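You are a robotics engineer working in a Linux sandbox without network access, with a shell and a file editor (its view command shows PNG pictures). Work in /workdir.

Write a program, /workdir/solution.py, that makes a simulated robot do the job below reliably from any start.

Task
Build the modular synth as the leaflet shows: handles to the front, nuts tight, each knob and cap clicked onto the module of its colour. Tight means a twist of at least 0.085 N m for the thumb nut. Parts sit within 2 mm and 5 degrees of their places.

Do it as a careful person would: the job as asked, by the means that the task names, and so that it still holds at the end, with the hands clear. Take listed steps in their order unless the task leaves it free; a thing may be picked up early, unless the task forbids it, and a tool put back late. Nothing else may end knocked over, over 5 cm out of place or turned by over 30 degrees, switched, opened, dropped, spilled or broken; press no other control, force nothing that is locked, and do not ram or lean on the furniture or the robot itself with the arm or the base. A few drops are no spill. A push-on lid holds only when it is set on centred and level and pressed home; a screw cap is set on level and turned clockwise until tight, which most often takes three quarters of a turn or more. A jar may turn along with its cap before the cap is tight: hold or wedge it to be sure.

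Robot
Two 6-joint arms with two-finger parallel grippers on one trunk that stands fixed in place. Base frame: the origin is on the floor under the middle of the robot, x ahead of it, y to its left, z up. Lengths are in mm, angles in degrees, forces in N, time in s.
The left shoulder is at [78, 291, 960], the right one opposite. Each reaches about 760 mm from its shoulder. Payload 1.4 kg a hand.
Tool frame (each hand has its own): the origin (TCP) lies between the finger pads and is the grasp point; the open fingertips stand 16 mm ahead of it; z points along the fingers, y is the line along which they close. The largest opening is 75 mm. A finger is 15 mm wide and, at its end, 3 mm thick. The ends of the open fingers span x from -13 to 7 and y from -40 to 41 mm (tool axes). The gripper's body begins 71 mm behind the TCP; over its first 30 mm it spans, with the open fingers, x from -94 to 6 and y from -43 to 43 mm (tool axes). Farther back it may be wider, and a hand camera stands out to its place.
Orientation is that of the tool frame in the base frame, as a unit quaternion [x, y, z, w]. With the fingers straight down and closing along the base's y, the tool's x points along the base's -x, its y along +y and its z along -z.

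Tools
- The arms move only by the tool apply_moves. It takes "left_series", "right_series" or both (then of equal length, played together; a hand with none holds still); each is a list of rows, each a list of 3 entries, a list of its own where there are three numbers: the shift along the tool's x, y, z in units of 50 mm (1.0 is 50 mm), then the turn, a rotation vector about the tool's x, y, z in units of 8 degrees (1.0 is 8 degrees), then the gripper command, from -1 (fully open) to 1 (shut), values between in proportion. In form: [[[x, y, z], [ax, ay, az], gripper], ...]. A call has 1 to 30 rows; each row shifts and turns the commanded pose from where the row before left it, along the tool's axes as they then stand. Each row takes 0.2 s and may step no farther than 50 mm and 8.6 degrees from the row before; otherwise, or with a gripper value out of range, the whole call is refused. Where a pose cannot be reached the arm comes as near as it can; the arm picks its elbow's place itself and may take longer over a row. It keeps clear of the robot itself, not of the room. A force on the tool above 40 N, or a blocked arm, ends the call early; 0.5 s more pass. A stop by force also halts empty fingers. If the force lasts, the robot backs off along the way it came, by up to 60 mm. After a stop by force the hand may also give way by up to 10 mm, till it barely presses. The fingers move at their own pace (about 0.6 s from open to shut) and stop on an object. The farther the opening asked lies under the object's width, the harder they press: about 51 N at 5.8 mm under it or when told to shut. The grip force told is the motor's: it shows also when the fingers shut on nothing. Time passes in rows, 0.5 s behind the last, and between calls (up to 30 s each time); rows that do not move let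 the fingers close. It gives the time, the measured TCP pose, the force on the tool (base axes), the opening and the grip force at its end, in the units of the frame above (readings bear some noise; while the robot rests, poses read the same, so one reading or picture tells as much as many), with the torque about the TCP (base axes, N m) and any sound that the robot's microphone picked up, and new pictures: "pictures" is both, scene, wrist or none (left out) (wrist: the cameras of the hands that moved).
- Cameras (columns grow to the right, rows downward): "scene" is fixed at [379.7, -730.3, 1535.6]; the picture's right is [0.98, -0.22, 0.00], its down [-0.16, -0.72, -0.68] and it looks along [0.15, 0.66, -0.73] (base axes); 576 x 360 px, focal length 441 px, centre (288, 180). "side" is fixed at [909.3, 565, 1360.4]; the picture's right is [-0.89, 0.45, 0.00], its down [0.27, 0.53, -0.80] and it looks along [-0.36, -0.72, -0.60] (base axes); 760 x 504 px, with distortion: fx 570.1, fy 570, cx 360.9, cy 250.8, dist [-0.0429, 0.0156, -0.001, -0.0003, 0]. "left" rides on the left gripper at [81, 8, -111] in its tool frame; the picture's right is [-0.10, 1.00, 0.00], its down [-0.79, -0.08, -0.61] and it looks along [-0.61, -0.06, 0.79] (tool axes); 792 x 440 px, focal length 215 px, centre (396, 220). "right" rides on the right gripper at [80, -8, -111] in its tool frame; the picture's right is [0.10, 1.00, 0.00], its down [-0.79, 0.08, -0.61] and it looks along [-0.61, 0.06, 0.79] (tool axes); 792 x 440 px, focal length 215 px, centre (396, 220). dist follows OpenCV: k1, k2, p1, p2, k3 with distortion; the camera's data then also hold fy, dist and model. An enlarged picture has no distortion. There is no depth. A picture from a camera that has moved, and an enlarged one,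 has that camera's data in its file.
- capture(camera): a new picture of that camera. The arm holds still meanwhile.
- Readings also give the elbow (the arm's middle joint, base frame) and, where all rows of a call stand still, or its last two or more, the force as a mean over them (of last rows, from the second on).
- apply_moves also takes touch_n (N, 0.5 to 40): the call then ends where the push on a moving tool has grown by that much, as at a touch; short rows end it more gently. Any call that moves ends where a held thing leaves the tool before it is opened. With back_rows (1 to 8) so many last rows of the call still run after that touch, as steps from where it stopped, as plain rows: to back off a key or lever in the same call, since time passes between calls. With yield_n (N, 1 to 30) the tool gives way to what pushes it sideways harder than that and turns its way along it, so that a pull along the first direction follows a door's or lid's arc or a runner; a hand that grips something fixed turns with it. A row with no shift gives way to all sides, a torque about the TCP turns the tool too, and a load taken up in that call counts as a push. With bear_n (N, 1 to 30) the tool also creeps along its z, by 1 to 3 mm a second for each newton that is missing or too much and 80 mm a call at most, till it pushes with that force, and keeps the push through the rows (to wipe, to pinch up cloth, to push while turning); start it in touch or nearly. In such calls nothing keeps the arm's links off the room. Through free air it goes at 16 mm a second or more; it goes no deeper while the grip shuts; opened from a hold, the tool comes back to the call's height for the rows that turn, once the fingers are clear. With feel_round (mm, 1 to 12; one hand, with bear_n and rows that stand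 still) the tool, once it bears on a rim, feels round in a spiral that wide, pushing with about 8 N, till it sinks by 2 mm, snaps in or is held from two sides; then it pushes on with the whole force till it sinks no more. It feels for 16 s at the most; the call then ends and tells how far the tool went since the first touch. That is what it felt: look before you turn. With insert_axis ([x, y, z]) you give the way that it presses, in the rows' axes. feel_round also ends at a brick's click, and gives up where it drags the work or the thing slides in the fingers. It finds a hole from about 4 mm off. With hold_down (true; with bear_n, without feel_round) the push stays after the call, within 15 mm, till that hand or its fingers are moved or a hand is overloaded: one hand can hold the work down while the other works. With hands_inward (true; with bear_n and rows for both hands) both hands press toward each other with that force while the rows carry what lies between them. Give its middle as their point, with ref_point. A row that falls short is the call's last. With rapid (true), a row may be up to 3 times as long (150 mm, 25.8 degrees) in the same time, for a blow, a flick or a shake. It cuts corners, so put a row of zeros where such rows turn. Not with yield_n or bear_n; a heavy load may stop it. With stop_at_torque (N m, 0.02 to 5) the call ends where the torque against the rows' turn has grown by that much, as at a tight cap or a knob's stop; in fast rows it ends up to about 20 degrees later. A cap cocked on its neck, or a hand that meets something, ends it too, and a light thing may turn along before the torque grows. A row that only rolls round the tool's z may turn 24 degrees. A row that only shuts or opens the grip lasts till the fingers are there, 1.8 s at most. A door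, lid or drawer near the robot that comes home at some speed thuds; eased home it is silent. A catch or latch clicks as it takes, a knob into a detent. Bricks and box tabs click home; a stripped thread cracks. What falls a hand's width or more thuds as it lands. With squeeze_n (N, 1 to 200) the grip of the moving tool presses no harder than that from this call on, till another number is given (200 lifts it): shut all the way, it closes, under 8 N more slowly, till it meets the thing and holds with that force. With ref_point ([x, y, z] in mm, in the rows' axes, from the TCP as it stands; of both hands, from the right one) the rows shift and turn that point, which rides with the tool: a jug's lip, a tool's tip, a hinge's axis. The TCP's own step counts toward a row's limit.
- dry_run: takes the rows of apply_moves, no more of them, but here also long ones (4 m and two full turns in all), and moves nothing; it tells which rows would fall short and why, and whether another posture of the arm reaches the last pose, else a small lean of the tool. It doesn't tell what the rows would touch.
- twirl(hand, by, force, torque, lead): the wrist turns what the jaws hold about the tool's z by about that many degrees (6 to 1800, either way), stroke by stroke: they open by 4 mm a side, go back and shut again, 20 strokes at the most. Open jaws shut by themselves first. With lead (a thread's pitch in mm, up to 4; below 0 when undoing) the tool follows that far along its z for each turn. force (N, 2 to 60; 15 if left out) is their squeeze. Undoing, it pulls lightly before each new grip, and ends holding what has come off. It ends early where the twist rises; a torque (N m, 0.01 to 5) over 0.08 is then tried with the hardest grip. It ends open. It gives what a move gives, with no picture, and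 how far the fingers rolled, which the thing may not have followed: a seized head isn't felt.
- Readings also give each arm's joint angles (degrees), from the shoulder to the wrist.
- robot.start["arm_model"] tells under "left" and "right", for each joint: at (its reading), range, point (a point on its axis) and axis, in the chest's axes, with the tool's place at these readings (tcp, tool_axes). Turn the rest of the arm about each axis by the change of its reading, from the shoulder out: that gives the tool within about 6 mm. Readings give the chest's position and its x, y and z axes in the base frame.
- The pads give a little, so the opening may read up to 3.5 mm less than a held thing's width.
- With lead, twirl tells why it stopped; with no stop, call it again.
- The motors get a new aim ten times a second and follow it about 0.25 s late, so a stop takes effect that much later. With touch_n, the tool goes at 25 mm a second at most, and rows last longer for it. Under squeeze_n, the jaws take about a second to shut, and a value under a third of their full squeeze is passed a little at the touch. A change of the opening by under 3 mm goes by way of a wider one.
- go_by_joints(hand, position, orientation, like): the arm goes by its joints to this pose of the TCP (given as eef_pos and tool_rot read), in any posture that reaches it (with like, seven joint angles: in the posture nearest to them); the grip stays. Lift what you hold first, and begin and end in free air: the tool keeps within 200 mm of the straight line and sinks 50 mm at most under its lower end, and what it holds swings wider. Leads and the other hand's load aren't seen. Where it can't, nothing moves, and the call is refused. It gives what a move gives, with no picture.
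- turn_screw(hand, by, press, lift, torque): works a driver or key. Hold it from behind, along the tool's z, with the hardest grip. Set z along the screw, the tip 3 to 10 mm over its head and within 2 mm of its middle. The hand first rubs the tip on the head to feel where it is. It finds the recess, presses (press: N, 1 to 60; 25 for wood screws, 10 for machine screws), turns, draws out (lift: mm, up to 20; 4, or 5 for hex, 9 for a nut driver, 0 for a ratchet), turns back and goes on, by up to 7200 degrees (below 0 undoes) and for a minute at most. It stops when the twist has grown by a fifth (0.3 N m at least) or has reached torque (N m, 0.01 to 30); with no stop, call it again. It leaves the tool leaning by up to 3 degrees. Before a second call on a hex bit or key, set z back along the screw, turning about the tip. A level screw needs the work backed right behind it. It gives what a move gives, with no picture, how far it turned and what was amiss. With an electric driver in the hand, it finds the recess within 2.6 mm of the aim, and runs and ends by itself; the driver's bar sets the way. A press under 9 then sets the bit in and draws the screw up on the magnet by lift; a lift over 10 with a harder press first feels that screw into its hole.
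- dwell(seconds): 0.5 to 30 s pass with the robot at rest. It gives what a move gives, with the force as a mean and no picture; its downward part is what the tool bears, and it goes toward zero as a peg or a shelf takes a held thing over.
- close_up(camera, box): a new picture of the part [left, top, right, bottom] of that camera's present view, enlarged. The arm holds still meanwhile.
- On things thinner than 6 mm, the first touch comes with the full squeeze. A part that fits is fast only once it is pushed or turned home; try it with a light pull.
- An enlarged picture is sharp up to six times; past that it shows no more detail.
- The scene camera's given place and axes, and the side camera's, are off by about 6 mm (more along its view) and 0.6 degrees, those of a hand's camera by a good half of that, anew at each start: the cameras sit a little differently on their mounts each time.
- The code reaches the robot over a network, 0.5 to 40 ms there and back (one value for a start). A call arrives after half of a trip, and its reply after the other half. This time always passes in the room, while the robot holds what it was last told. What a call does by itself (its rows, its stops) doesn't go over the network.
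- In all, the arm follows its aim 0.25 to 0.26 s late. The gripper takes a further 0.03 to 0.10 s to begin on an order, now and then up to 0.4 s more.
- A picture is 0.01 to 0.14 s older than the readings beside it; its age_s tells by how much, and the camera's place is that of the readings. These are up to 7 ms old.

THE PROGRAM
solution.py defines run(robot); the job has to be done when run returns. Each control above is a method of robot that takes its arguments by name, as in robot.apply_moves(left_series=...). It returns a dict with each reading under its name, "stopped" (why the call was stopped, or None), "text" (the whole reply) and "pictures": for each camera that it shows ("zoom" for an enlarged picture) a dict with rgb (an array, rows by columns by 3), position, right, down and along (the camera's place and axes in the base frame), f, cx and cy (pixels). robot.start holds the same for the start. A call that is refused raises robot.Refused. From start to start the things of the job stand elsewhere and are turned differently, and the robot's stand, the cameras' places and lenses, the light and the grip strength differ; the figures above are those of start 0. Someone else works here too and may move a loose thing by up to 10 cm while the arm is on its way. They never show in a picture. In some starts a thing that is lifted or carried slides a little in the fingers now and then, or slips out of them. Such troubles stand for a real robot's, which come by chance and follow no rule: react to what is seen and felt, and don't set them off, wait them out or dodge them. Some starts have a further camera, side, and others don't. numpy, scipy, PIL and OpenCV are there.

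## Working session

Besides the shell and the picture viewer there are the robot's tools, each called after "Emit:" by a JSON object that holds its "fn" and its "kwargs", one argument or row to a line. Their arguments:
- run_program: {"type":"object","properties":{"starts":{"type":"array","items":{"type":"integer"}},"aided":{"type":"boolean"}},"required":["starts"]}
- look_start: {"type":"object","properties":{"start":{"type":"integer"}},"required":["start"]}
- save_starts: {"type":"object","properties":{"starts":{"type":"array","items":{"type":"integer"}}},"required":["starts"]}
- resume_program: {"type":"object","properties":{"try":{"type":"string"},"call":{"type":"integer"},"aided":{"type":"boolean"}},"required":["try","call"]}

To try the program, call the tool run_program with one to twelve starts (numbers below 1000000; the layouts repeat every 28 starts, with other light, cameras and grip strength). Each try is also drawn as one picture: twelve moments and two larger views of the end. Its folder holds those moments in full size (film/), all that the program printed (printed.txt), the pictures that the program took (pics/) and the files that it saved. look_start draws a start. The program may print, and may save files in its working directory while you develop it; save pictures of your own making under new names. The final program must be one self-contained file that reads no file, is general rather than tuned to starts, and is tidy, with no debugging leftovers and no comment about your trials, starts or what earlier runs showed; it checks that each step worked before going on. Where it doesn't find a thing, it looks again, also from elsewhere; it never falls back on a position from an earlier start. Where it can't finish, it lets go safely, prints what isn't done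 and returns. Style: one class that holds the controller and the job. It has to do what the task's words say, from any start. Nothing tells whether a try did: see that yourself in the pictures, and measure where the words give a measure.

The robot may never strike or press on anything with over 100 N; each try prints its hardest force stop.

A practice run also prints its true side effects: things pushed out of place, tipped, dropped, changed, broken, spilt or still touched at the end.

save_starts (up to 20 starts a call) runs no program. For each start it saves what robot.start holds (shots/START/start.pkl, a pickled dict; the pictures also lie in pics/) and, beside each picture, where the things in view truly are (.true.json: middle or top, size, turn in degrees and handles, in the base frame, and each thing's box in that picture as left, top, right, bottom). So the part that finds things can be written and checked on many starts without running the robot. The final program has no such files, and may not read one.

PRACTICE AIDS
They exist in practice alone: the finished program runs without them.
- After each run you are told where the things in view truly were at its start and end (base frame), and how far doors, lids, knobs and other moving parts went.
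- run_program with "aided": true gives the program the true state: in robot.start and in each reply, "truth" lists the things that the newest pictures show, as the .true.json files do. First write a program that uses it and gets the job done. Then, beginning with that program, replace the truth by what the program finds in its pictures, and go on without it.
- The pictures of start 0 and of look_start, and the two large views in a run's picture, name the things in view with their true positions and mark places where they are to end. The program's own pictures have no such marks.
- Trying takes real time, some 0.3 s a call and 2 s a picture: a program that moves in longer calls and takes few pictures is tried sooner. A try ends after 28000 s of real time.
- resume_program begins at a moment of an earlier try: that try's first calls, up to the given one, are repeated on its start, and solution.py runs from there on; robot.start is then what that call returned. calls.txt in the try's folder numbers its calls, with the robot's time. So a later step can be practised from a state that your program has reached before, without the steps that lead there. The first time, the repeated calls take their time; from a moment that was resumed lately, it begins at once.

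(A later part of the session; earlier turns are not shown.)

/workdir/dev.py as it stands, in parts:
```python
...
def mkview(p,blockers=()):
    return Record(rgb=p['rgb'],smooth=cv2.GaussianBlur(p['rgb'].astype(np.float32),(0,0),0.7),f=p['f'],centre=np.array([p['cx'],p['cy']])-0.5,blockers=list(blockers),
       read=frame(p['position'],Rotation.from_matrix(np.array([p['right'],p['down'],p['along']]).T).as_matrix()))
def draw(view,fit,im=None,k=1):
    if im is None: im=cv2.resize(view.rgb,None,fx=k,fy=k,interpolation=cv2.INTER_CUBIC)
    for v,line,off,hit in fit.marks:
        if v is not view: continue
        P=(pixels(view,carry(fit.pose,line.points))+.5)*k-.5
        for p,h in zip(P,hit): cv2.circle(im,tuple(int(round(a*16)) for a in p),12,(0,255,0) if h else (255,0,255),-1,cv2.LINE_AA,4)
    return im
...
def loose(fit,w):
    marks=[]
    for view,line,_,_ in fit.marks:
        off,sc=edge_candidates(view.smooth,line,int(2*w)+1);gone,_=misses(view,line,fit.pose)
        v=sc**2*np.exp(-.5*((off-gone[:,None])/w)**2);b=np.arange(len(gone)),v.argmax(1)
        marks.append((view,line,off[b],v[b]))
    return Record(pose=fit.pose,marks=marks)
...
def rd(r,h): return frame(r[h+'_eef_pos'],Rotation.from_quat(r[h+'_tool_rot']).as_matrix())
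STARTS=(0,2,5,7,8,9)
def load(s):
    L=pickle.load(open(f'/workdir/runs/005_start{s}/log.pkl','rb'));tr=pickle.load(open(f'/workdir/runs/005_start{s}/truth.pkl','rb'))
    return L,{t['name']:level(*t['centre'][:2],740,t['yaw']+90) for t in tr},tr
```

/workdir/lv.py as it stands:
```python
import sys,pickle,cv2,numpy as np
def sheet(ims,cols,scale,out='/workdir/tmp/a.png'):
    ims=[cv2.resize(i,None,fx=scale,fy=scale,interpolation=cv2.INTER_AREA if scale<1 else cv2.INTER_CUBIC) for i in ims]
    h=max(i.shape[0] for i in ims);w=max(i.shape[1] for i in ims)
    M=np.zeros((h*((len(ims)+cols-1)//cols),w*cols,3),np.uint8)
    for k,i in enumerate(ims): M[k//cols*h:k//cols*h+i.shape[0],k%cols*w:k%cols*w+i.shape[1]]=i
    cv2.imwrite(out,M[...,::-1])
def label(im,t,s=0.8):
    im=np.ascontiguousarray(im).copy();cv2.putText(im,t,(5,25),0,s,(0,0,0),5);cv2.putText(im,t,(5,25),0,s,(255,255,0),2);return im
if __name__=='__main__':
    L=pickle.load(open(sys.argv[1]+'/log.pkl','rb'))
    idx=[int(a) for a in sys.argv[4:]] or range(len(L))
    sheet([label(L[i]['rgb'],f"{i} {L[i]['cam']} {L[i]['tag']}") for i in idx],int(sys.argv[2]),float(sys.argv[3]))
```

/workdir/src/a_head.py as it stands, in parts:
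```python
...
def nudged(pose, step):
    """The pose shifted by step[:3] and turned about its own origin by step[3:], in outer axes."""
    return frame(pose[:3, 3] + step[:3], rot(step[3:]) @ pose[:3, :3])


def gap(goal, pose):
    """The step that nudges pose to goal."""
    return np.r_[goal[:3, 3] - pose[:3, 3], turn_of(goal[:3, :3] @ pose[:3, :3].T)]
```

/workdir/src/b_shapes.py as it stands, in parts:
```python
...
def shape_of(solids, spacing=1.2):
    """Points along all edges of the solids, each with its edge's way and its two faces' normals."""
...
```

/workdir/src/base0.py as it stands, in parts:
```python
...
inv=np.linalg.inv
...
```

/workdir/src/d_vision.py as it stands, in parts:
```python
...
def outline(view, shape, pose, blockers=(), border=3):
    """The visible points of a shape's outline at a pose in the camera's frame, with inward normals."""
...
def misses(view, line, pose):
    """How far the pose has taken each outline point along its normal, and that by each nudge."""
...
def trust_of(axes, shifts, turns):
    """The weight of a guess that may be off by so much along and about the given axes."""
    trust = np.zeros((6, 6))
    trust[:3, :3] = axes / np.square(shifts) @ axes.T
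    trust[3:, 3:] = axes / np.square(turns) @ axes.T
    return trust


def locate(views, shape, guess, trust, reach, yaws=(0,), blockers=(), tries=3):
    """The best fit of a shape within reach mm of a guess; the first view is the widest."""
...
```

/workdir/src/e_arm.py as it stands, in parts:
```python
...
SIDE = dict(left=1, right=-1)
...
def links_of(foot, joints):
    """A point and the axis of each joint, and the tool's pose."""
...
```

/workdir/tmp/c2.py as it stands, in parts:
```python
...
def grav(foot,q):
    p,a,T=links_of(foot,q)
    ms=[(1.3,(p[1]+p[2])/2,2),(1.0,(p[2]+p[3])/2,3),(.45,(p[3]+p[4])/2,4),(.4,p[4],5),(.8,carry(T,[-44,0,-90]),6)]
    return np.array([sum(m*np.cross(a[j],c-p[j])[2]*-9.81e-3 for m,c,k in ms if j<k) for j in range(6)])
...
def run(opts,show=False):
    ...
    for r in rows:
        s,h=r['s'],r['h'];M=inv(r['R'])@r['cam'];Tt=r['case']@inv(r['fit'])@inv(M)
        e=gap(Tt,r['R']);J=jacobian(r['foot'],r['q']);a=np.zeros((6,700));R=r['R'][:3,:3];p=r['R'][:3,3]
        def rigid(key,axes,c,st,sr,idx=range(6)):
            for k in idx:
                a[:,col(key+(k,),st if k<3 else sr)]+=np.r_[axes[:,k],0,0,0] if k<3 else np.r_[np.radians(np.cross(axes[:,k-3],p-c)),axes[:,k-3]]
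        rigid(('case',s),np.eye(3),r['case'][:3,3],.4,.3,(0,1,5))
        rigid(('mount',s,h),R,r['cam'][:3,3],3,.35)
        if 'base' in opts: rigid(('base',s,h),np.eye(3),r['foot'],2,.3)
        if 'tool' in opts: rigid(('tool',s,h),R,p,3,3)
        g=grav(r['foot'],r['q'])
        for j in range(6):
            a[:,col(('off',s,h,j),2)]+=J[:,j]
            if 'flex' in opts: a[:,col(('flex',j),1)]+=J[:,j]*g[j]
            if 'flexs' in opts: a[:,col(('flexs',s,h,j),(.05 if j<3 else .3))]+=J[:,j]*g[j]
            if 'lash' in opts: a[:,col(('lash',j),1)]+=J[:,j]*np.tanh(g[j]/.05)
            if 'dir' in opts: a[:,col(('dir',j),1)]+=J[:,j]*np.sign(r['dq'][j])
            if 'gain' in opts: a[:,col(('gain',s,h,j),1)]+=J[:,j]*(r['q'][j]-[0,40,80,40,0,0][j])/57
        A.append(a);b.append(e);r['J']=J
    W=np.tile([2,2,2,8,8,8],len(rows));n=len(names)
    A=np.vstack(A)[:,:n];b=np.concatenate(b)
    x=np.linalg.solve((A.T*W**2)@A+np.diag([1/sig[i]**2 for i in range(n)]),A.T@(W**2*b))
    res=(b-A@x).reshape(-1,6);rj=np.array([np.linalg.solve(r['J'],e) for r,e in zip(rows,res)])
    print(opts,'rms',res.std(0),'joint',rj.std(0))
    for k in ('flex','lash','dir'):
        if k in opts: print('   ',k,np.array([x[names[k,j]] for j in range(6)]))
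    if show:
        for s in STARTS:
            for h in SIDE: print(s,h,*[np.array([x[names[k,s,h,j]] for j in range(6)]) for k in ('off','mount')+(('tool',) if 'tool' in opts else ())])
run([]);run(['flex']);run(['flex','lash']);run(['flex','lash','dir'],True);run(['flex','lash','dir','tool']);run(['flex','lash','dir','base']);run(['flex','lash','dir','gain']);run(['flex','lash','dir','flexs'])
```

```bash
cd /workdir; python3 - <<'E'
s=open('tmp/c2.py').read()
s=s.replace("r['foot'],2,.3)","r['foot'],10,1)")
s=s.replace("""    x=np.linalg.solve((A.T*W**2)@A+np.diag([1/sig[i]**2 for i in range(n)]),A.T@(W**2*b))
""","""    W0=W
    for it in range(8):
        x=np.linalg.solve((A.T*W**2)@A+np.diag([1/sig[i]**2 for i in range(n)]),A.T@(W**2*b))
        W=W0/np.repeat(np.sqrt(1+(((b-A@x)*W0).reshape(-1,6)**2).mean(1)),6)
""")
s=s.replace("'rms',res.std(0),'joint',rj.std(0)","'rms',res.std(0),'mad',np.median(abs(res),0)*1.48,'joint',np.median(abs(rj),0)*1.48")
s=s.replace("(('tool',) if 'tool' in opts else ())","tuple(o for o in ('tool','base') if o in opts)")
s=s.replace("        g=grav(","""        if 'links' in opts:
            pp,aa,_=links_of(r['foot'],r['q'])
            for j in (1,2,3):
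                u=(pp[j+1]-pp[j])/norm(pp[j+1]-pp[j]);rigid(('links',s,h,j),np.array([u,aa[j],np.cross(u,aa[j])]).T,pp[j+1],1,.2)
        g=grav(""")
s=s[:s.index("run([])")]+"""run([]);run(['base']);run(['tool']);run(['links']);run(['gain']);run(['base','flex','lash','dir'],True);run(['base','tool']);run(['base','gain']);run(['base','links'])"""
open('tmp/c2.py','w').write(s)
E
python3 tmp/c2.py
```

```text
[] rms [1.21 1.48 1.99 0.24 0.22 0.18] mad [0.68 1.06 1.14 0.16 0.12 0.17] joint [0.18 0.23 0.32 0.26 0.2  0.2 ]
['base'] rms [0.61 0.98 1.34 0.13 0.19 0.16] mad [0.49 0.54 0.49 0.08 0.08 0.14] joint [0.1  0.12 0.18 0.16 0.13 0.11]
['tool'] rms [1.18 1.48 1.99 0.25 0.21 0.18] mad [0.68 0.95 1.14 0.16 0.12 0.17] joint [0.18 0.25 0.3  0.21 0.22 0.19]
['links'] rms [0.97 1.34 1.8  0.2  0.2  0.16] mad [0.55 0.75 0.87 0.13 0.11 0.16] joint [0.15 0.18 0.23 0.22 0.18 0.16]
['gain'] rms [0.96 1.27 1.59 0.22 0.23 0.16] mad [0.63 0.88 0.53 0.15 0.12 0.12] joint [0.14 0.21 0.28 0.25 0.15 0.18]
['base', 'flex', 'lash', 'dir'] rms [0.55 1.04 1.34 0.12 0.2  0.13] mad [0.46 0.38 0.25 0.06 0.05 0.12] joint [0.08 0.11 0.16 0.15 0.09 0.09]
    flex [0.   0.04 0.04 0.15 0.02 0.  ]
    lash [ 0.    0.07 -0.2   0.03  0.13  0.  ]
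    dir [-0.07 -0.05  0.02 -0.03 -0.05 -0.04]
0 left [-0.13  0.09  0.27  1.62  1.02 -0.66] [ 3.1  -1.73 -1.89 -0.03 -0.36  0.08] [ 6.99  0.1  -0.04  0.35 -0.97 -0.03]
0 right [-0.51 -0.58 -0.46 -3.65  1.22  2.27] [ 1.85 -2.46 -5.34  0.1  -0.35  0.  ] [-19.86   1.92   0.85  -0.37   0.02  -0.13]
2 left [ 0.39  0.39 -0.04 -2.8  -1.89  0.95] [-6.91 -1.87  7.36 -0.11  0.05  0.02] [-12.82   1.96   3.07   0.41  -0.89   0.1 ]
2 right [-0.4  -0.17  0.18 -1.36  1.1  -1.91] [ 0.55  0.58  1.5  -0.18 -0.02  0.04] [-8.38  0.88 -1.67 -0.24 -1.2  -0.1 ]
5 left [-0.11 -0.26  0.15  1.04  0.02  0.16] [-2.4  -1.71  1.37 -0.28 -0.26  0.04] [ 4.71  1.53 -1.44  0.46 -0.66 -0.03]
5 right [-0.11 -0.17  0.54 -1.19 -0.19 -0.89] [ 0.43 -1.53  2.11 -0.21 -0.15  0.07] [-5.57  2.41 -0.67 -0.18 -0.91 -0.03]
7 left [ 0.88  0.14  0.42  0.82 -2.73  1.73] [ 0.23  1.83  0.24 -0.27  0.23 -0.11] [ 4.43  2.68  1.72  0.25 -0.75  0.22]
7 right [-0.28 -0.03  0.11 -4.59 -0.96  1.4 ] [ 1.61  3.42  3.02  0.3  -0.11 -0.15] [-23.03   3.05   6.52   0.24  -0.41  -0.07]
8 left [ 0.82  0.12 -1.09  2.11 -2.47 -1.  ] [-2.55 -2.26 -3.36  0.22  0.08  0.09] [ 3.82  2.06  0.92  0.56 -0.2   0.2 ]
8 right [ 0.3   0.68 -0.72 -0.09 -0.28  0.34] [-4.75  0.05  0.15 -0.04  0.01 -0.  ] [-4.04 -4.    1.01  0.01 -0.58  0.08]
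9 left [ 0.12 -0.18  0.63 -2.08  0.57 -1.02] [2.73 0.86 0.59 0.05 0.05 0.01] [-8.59 -5.5  -0.53  0.17 -0.76  0.03]
9 right [-0.41  0.25 -0.82 -2.9   3.31 -0.74] [ 1.98  0.4  -2.57 -0.05 -0.23  0.01] [-13.38  -8.88  -1.42  -0.26  -0.62  -0.1 ]
['base', 'tool'] rms [0.59 0.99 1.36 0.13 0.19 0.16] mad [0.46 0.53 0.51 0.07 0.07 0.13] joint [0.09 0.11 0.16 0.17 0.12 0.11]
['base', 'gain'] rms [0.58 0.97 1.27 0.11 0.2  0.15] mad [0.52 0.56 0.43 0.07 0.07 0.11] joint [0.1  0.12 0.15 0.14 0.11 0.1 ]
['base', 'links'] rms [0.58 0.96 1.31 0.12 0.2  0.15] mad [0.45 0.51 0.46 0.08 0.07 0.12] joint [0.1  0.12 0.17 0.14 0.11 0.11]
```

```bash
cd /workdir
python3 - <<'E'
exec(open('/workdir/dev.py').read())
ims=[]
for s,ii in ((0,(0,1)),(2,(0,2)),(9,(1,3)),(8,(2,1))):
    L,T,_=load(s)
    ims+=[label(cv2.resize(L[i]['rgb'],(600,380)),f'{s} {i}') for i in ii]
L,T,_=load(9)
ims+=[cv2.resize(p['rgb'],(600,333)) for p in L if p['tag']=='tips' and p['cam']=='left']
sheet(ims,3,1)
E
```

```text
(no output)
```

View /workdir/tmp/a.png

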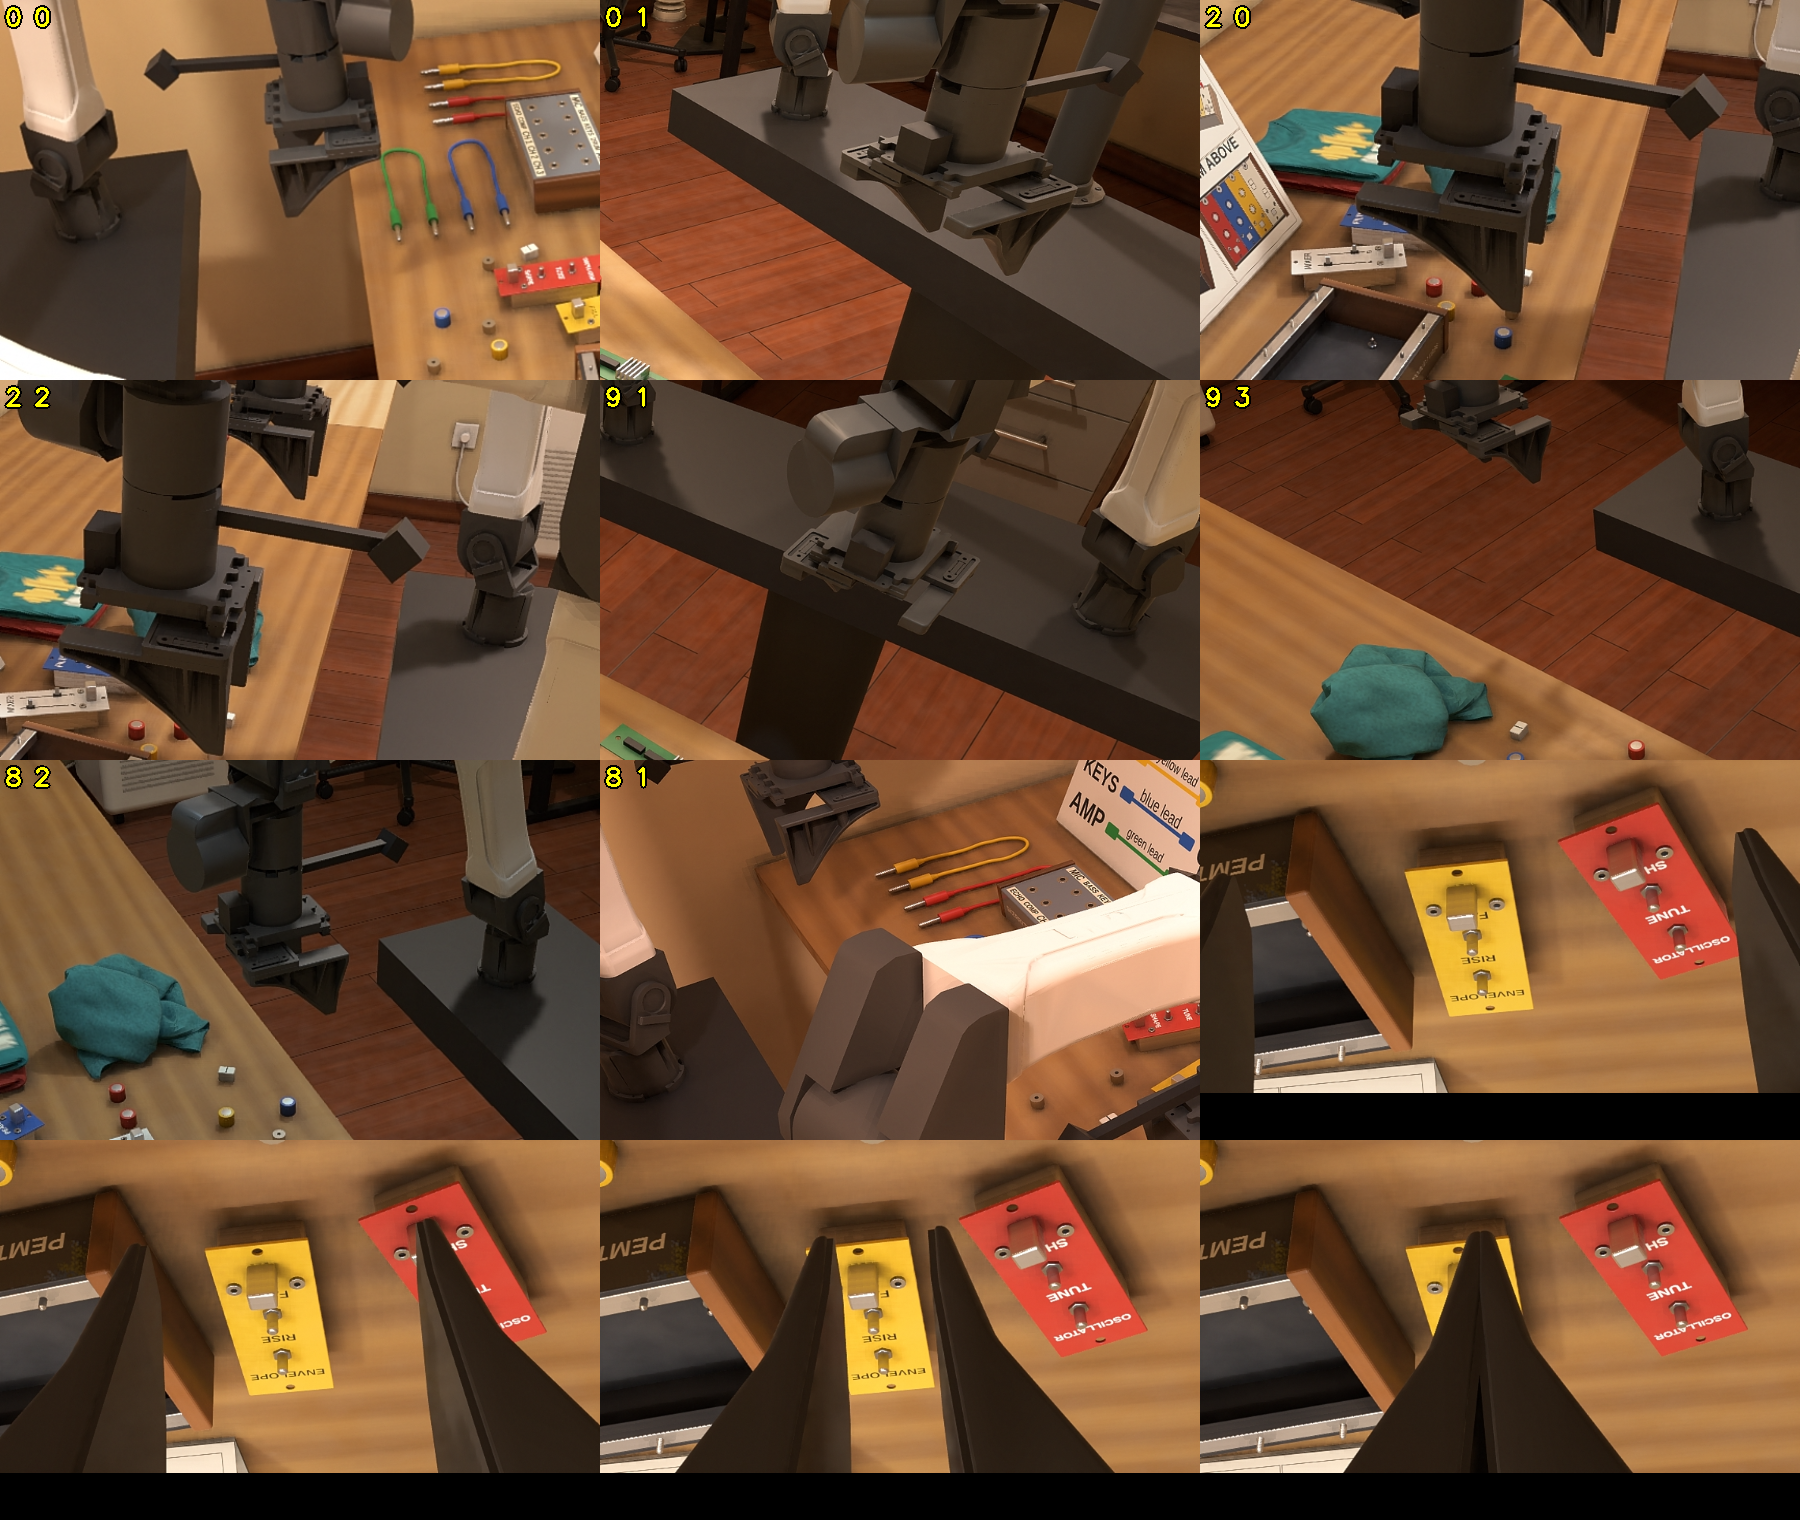

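```bash
cd /workdir; cat > tmp/f1.py <<'E'
exec(open('dev.py').read())
from itertools import combinations
sec=[(16,5,-1,1.8,1.8),(-8,6.5,-14,5.5,4),(-45,7,-40,20,6)]
V=np.array([[(xf,0,z),(xf,tf,z),(xr,tr,z),(xr,0,z)] for z,xf,xr,tf,tr in sec],float).reshape(-1,3)
groups=[np.arange(8),np.arange(4,12)]
def shape(V,w):
    sh=shape_of([Solid((V[g]+[0,w/2,0])*[1,s,1],'dark') for s in (1,-1) for g in groups],.6);return sh
data=[]
for s in STARTS:
    L,T,_=load(s)
    for h in SIDE:
        ps=[p for p in L if p['tag']=='tips' and p['cam']==h]
        vs=[mkview(p) for p in ps];g=inv(vs[0].read)@rd(ps[0]['r'],h)
        data.append(dict(s=s,h=h,vs=vs,ws=[p['r'][h+'_grip_width'] for p in ps],g=g,pose=g))
tr=trust_of(np.eye(3),[3,3,4],[.3]*3)
for it,wd in enumerate((12,8,6,4,3,2,2,1.5,1.5,1,1)):
    n=36+6*len(data);H=np.zeros((n,n));b=np.zeros(n)
    sg=np.ones((12,3))*.7;sg[[0,3,7,11],1]=.001;H[:36,:36]=np.diag(1/sg.ravel()**2)
    ims=[];sc=[]
    for k,d in enumerate(data):
        if it==0: d['pose']=locate([d['vs'][2]],shape(V,d['ws'][2]),d['g'],tr,10).pose
        sl=slice(36+6*k,42+6*k);H[sl,sl]+=tr;b[sl]+=tr@gap(d['g'],d['pose'])
        for v,w in list(zip(d['vs'],d['ws']))[:3]:
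            sh=shape(V,w);line=outline(v,sh,d['pose']);f=loose(Record(pose=d['pose'],marks=[(v,line,0,0)]),wd)
            _,_,off,hit=f.marks[0];gone,S=misses(v,line,d['pose']);J=np.zeros((len(off),n));J[:,sl]=S
            D=S[:,:3]@d['pose'][:3,:3]
            for o,sol in enumerate(sh.solids):
                for i,j in combinations(range(8),2):
                    a,c=sol.corners[i],sol.corners[j];u=(line.points-a)@(c-a)/((c-a)@(c-a))
                    m=(line.owner==o)&(norm(a+u[:,None]*(c-a)-line.points,axis=1)<1e-6);sgn=[1,1 if o<2 else -1,1]
                    gi,gj=groups[o%2][[i,j]]
                    J[m,gi*3:gi*3+3]=D[m]*sgn*(1-u[m,None]);J[m,gj*3:gj*3+3]=D[m]*sgn*u[m,None]
            W=hit*line.weights/wd;H+=J.T@(J*W[:,None]);b+=J.T@(W*off)
            f.marks[0]=(v,line,off,(hit>0)&(abs(off)<1.3));sc.append(f.marks[0][3].mean())
            if k in (10,3): ims.append(draw(v,f))
    x=np.linalg.solve(H,b);V=V+x[:36].reshape(12,3)
    for k,d in enumerate(data): d['pose']=nudged(d['pose'],x[36+6*k:42+6*k])
    print(np.mean(sc),end=' ')
print();print(V.round(2).tolist())
for d in data: print(d['s'],d['h'],d['ws'],gap(inv(d['pose']),inv(d['g'])))
sheet(ims[:2]+ims[4:],2,1)
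E
python3 tmp/f1.py
```

```text
0.18613523997487363 0.2362175184682179 0.35042482356672106 0.4820511648108631 0.5420442440503493 0.5838228831073367 0.5902428174059887 0.5865985554931193 0.586546834466802 0.5897916146704931 0.5892193551108942 
[[6.87, 0.0, 13.7], [7.23, 2.74, 14.32], [-1.0, 1.8, 16.0], [-3.27, 0.0, 13.73], [9.3, 0.26, -6.71], [7.47, 7.65, -13.69], [-14.59, 3.07, -8.17], [-11.93, 0.01, 5.06], [5.54, 1.32, -45.13], [7.49, 20.65, -44.8], [-40.01, 6.02, -45.01], [-43.57, 0.0, -41.81]]
0 left [75.0, 40.0, 14.1, 0.0] [ 3.44 -0.81 -3.95 -0.03 -0.53  0.37]
0 right [74.9, 40.0, 14.2, 0.1] [-0.55 -4.03 -3.32 -0.09  0.52 -0.84]
2 left [74.9, 40.2, 14.1, 0.0] [-5.71 -2.22  5.81  0.03  0.05  0.34]
2 right [75.1, 39.9, 14.1, 0.0] [ 1.77  1.26 -0.5  -0.08  0.02  0.19]
5 left [75.0, 40.0, 14.0, 0.0] [-1.44 -3.47  0.41 -0.5  -0.27 -0.21]
5 right [74.9, 40.1, 13.9, 0.0] [ 1.78 -1.48  0.42 -0.31  0.12 -0.44]
7 left [75.1, 39.9, 13.9, 0.0] [ 0.64  2.12 -1.4  -0.26  0.11 -0.24]
7 right [75.0, 40.1, 14.1, 0.1] [ 1.61  2.21  0.27  0.51 -0.09 -0.21]
8 left [75.0, 39.9, 14.0, 0.0] [-4.38 -3.12 -5.75  0.03  0.05  0.23]
8 right [75.2, 40.0, 13.8, 0.0] [-3.19 -0.75 -1.29 -0.1   0.16 -0.31]
9 left [74.9, 39.8, 13.9, 0.0] [ 4.21 -0.33  0.6  -0.08  0.22  0.03]
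9 right [75.3, 40.1, 14.2, 0.0] [ 2.86  1.54 -2.09 -0.12 -0.36  0.05]
```

View /workdir/tmp/a.png

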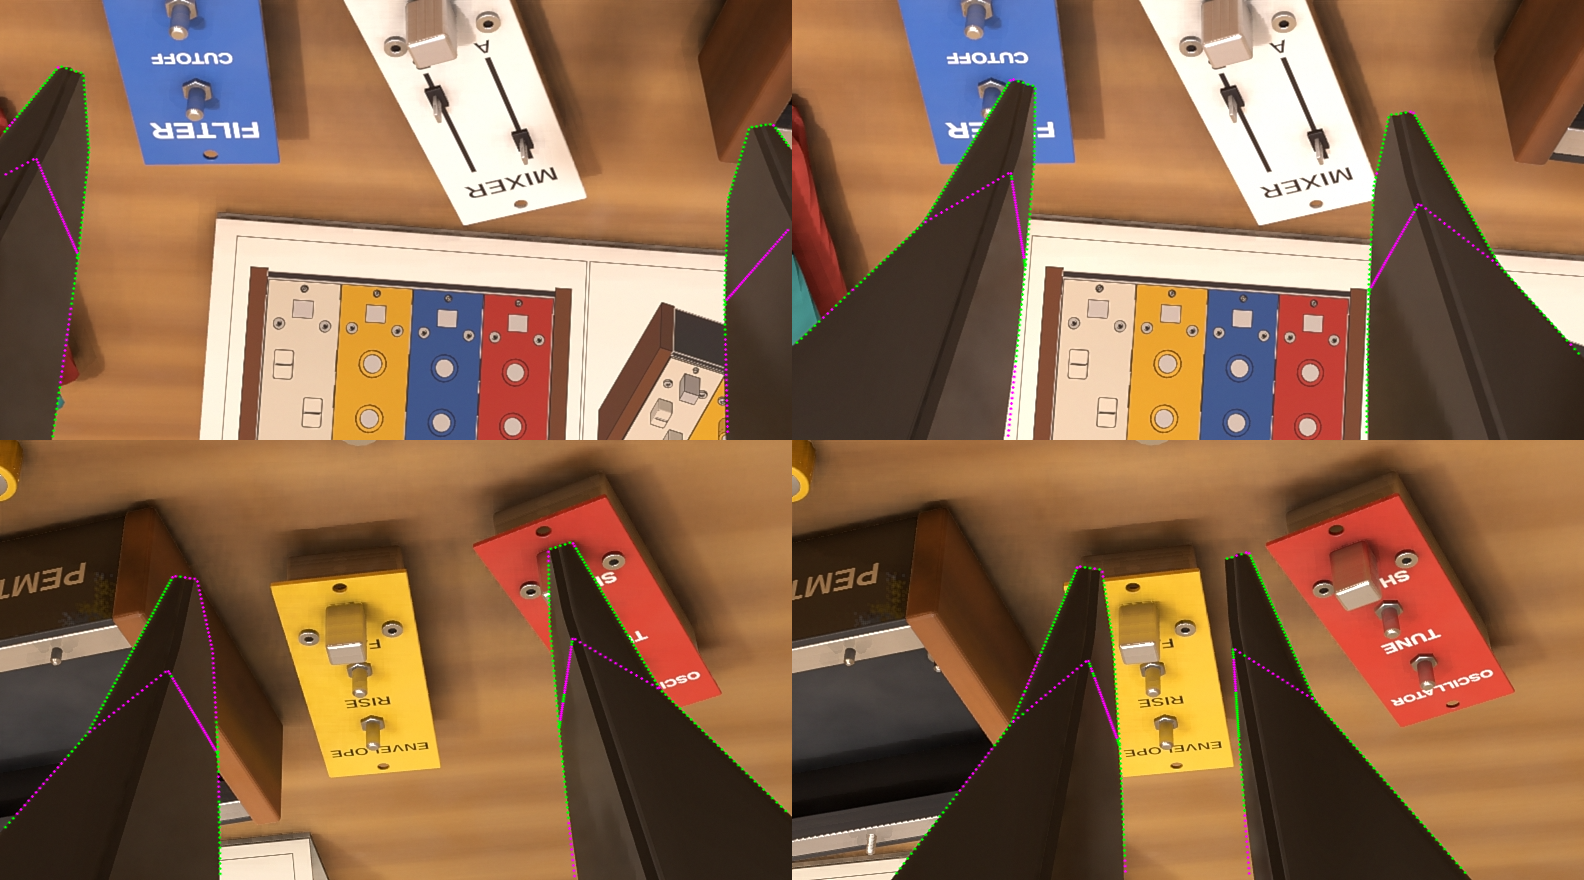

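```bash
cd /workdir && ls -la . src tmp runs
```

```text
.:
total 60
drwxr-xr-x  8 agent agent 4096 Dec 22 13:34 .
drwxr-xr-x 22 root  root  4096 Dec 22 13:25 ..
-rw-r--r--  1 agent agent 3484 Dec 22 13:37 dev.py
-rw-r--r--  1 agent agent  870 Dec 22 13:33 lv.py
-rw-r--r--  1 agent agent  525 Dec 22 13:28 mont.py
drwxr-xr-x  2 agent agent 4096 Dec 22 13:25 pics
drwxr-xr-x 11 agent agent 4096 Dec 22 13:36 runs
drwxr-xr-x 16 agent agent 4096 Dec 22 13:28 shots
-rw-r--r--  1 agent agent 8961 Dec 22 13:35 solution.py
drwxr-xr-x  2 agent agent 4096 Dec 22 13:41 src
drwxr-xr-x  3 agent agent 4096 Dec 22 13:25 start0
drwxr-xr-x  2 agent agent 4096 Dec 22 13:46 tmp

runs:
total 44
drwxr-xr-x 11 agent agent 4096 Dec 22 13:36 .
drwxr-xr-x  8 agent agent 4096 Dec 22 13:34 ..
drwxr-xr-x  4 agent agent 4096 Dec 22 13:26 001_start0
drwxr-xr-x  4 agent agent 4096 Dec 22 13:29 003_start0
drwxr-xr-x  4 agent agent 4096 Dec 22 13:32 004_start2
drwxr-xr-x  4 agent agent 4096 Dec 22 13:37 005_start0
drwxr-xr-x  4 agent agent 4096 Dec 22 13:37 005_start2
drwxr-xr-x  4 agent agent 4096 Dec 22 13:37 005_start5
drwxr-xr-x  4 agent agent 4096 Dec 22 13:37 005_start7
drwxr-xr-x  4 agent agent 4096 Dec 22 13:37 005_start8
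drwxr-xr-x  4 agent agent 4096 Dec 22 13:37 005_start9

src:
total 40
drwxr-xr-x 2 agent agent 4096 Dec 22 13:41 .
drwxr-xr-x 8 agent agent 4096 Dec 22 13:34 ..
-rw-r--r-- 1 agent agent 1821 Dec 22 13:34 a_head.py
-rw-r--r-- 1 agent agent 3879 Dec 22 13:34 b_shapes.py
-rw-r--r-- 1 agent agent 2504 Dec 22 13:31 base0.py
-rw-r--r-- 1 agent agent 2072 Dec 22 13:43 c_models.py
-rw-r--r-- 1 agent agent 8554 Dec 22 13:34 d_vision.py
-rw-r--r-- 1 agent agent 2787 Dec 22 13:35 e_arm.py

tmp:
total 9680
drwxr-xr-x 2 agent agent    4096 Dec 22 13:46 .
drwxr-xr-x 8 agent agent    4096 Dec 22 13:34 ..
-rw-r--r-- 1 agent agent 1744425 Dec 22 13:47 a.png
-rw-r--r-- 1 agent agent 2488132 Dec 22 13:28 b.png
-rw-r--r-- 1 agent agent 1046829 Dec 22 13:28 c.png
-rw-r--r-- 1 agent agent     712 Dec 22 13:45 c1.py
-rw-r--r-- 1 agent agent    2998 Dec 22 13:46 c2.py
-rw-r--r-- 1 agent agent    2368 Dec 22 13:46 f1.py
-rw-r--r-- 1 agent agent    1082 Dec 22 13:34 g1.py
-rw-r--r-- 1 agent agent    1242 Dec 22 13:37 g2.py
-rw-r--r-- 1 agent agent    1286 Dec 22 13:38 g3.py
-rw-r--r-- 1 agent agent    6426 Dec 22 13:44 g3.txt
-rw-r--r-- 1 agent agent     993 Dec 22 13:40 g4.py
-rw-r--r-- 1 agent agent     464 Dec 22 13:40 g5.py
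-rw-r--r-- 1 agent agent    1092 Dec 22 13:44 g6.py
-rw-r--r-- 1 agent agent    1676 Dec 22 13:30 k.py
-rw-r--r-- 1 agent agent    1424 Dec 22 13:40 o1.txt
-rw-r--r-- 1 agent agent   45142 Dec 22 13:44 poses.pkl
-rw-r--r-- 1 agent agent    2788 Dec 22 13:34 r.py
-rw-r--r-- 1 agent agent   73386 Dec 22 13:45 rows.pkl
-rw-r--r-- 1 agent agent  296514 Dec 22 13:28 sc00.png
-rw-r--r-- 1 agent agent  315256 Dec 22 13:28 sc01.png
-rw-r--r-- 1 agent agent  301156 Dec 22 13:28 sc02.png
-rw-r--r-- 1 agent agent  274201 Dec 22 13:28 sc03.png
-rw-r--r-- 1 agent agent  289008 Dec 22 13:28 sc04.png
-rw-r--r-- 1 agent agent  309917 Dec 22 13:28 sc05.png
-rw-r--r-- 1 agent agent  300753 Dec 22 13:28 sc06.png
-rw-r--r-- 1 agent agent  317507 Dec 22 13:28 sc07.png
-rw-r--r-- 1 agent agent  302276 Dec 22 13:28 sc08.png
-rw-r--r-- 1 agent agent  335614 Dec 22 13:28 sc09.png
-rw-r--r-- 1 agent agent  310281 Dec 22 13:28 sc10.png
-rw-r--r-- 1 agent agent  298886 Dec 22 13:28 sc11.png
-rw-r--r-- 1 agent agent  291583 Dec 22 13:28 sc12.png
-rw-r--r-- 1 agent agent  308502 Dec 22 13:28 sc13.png
-rw-r--r-- 1 agent agent     805 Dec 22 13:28 v.py
-rw-r--r-- 1 agent agent  162480 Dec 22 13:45 wall.png
```

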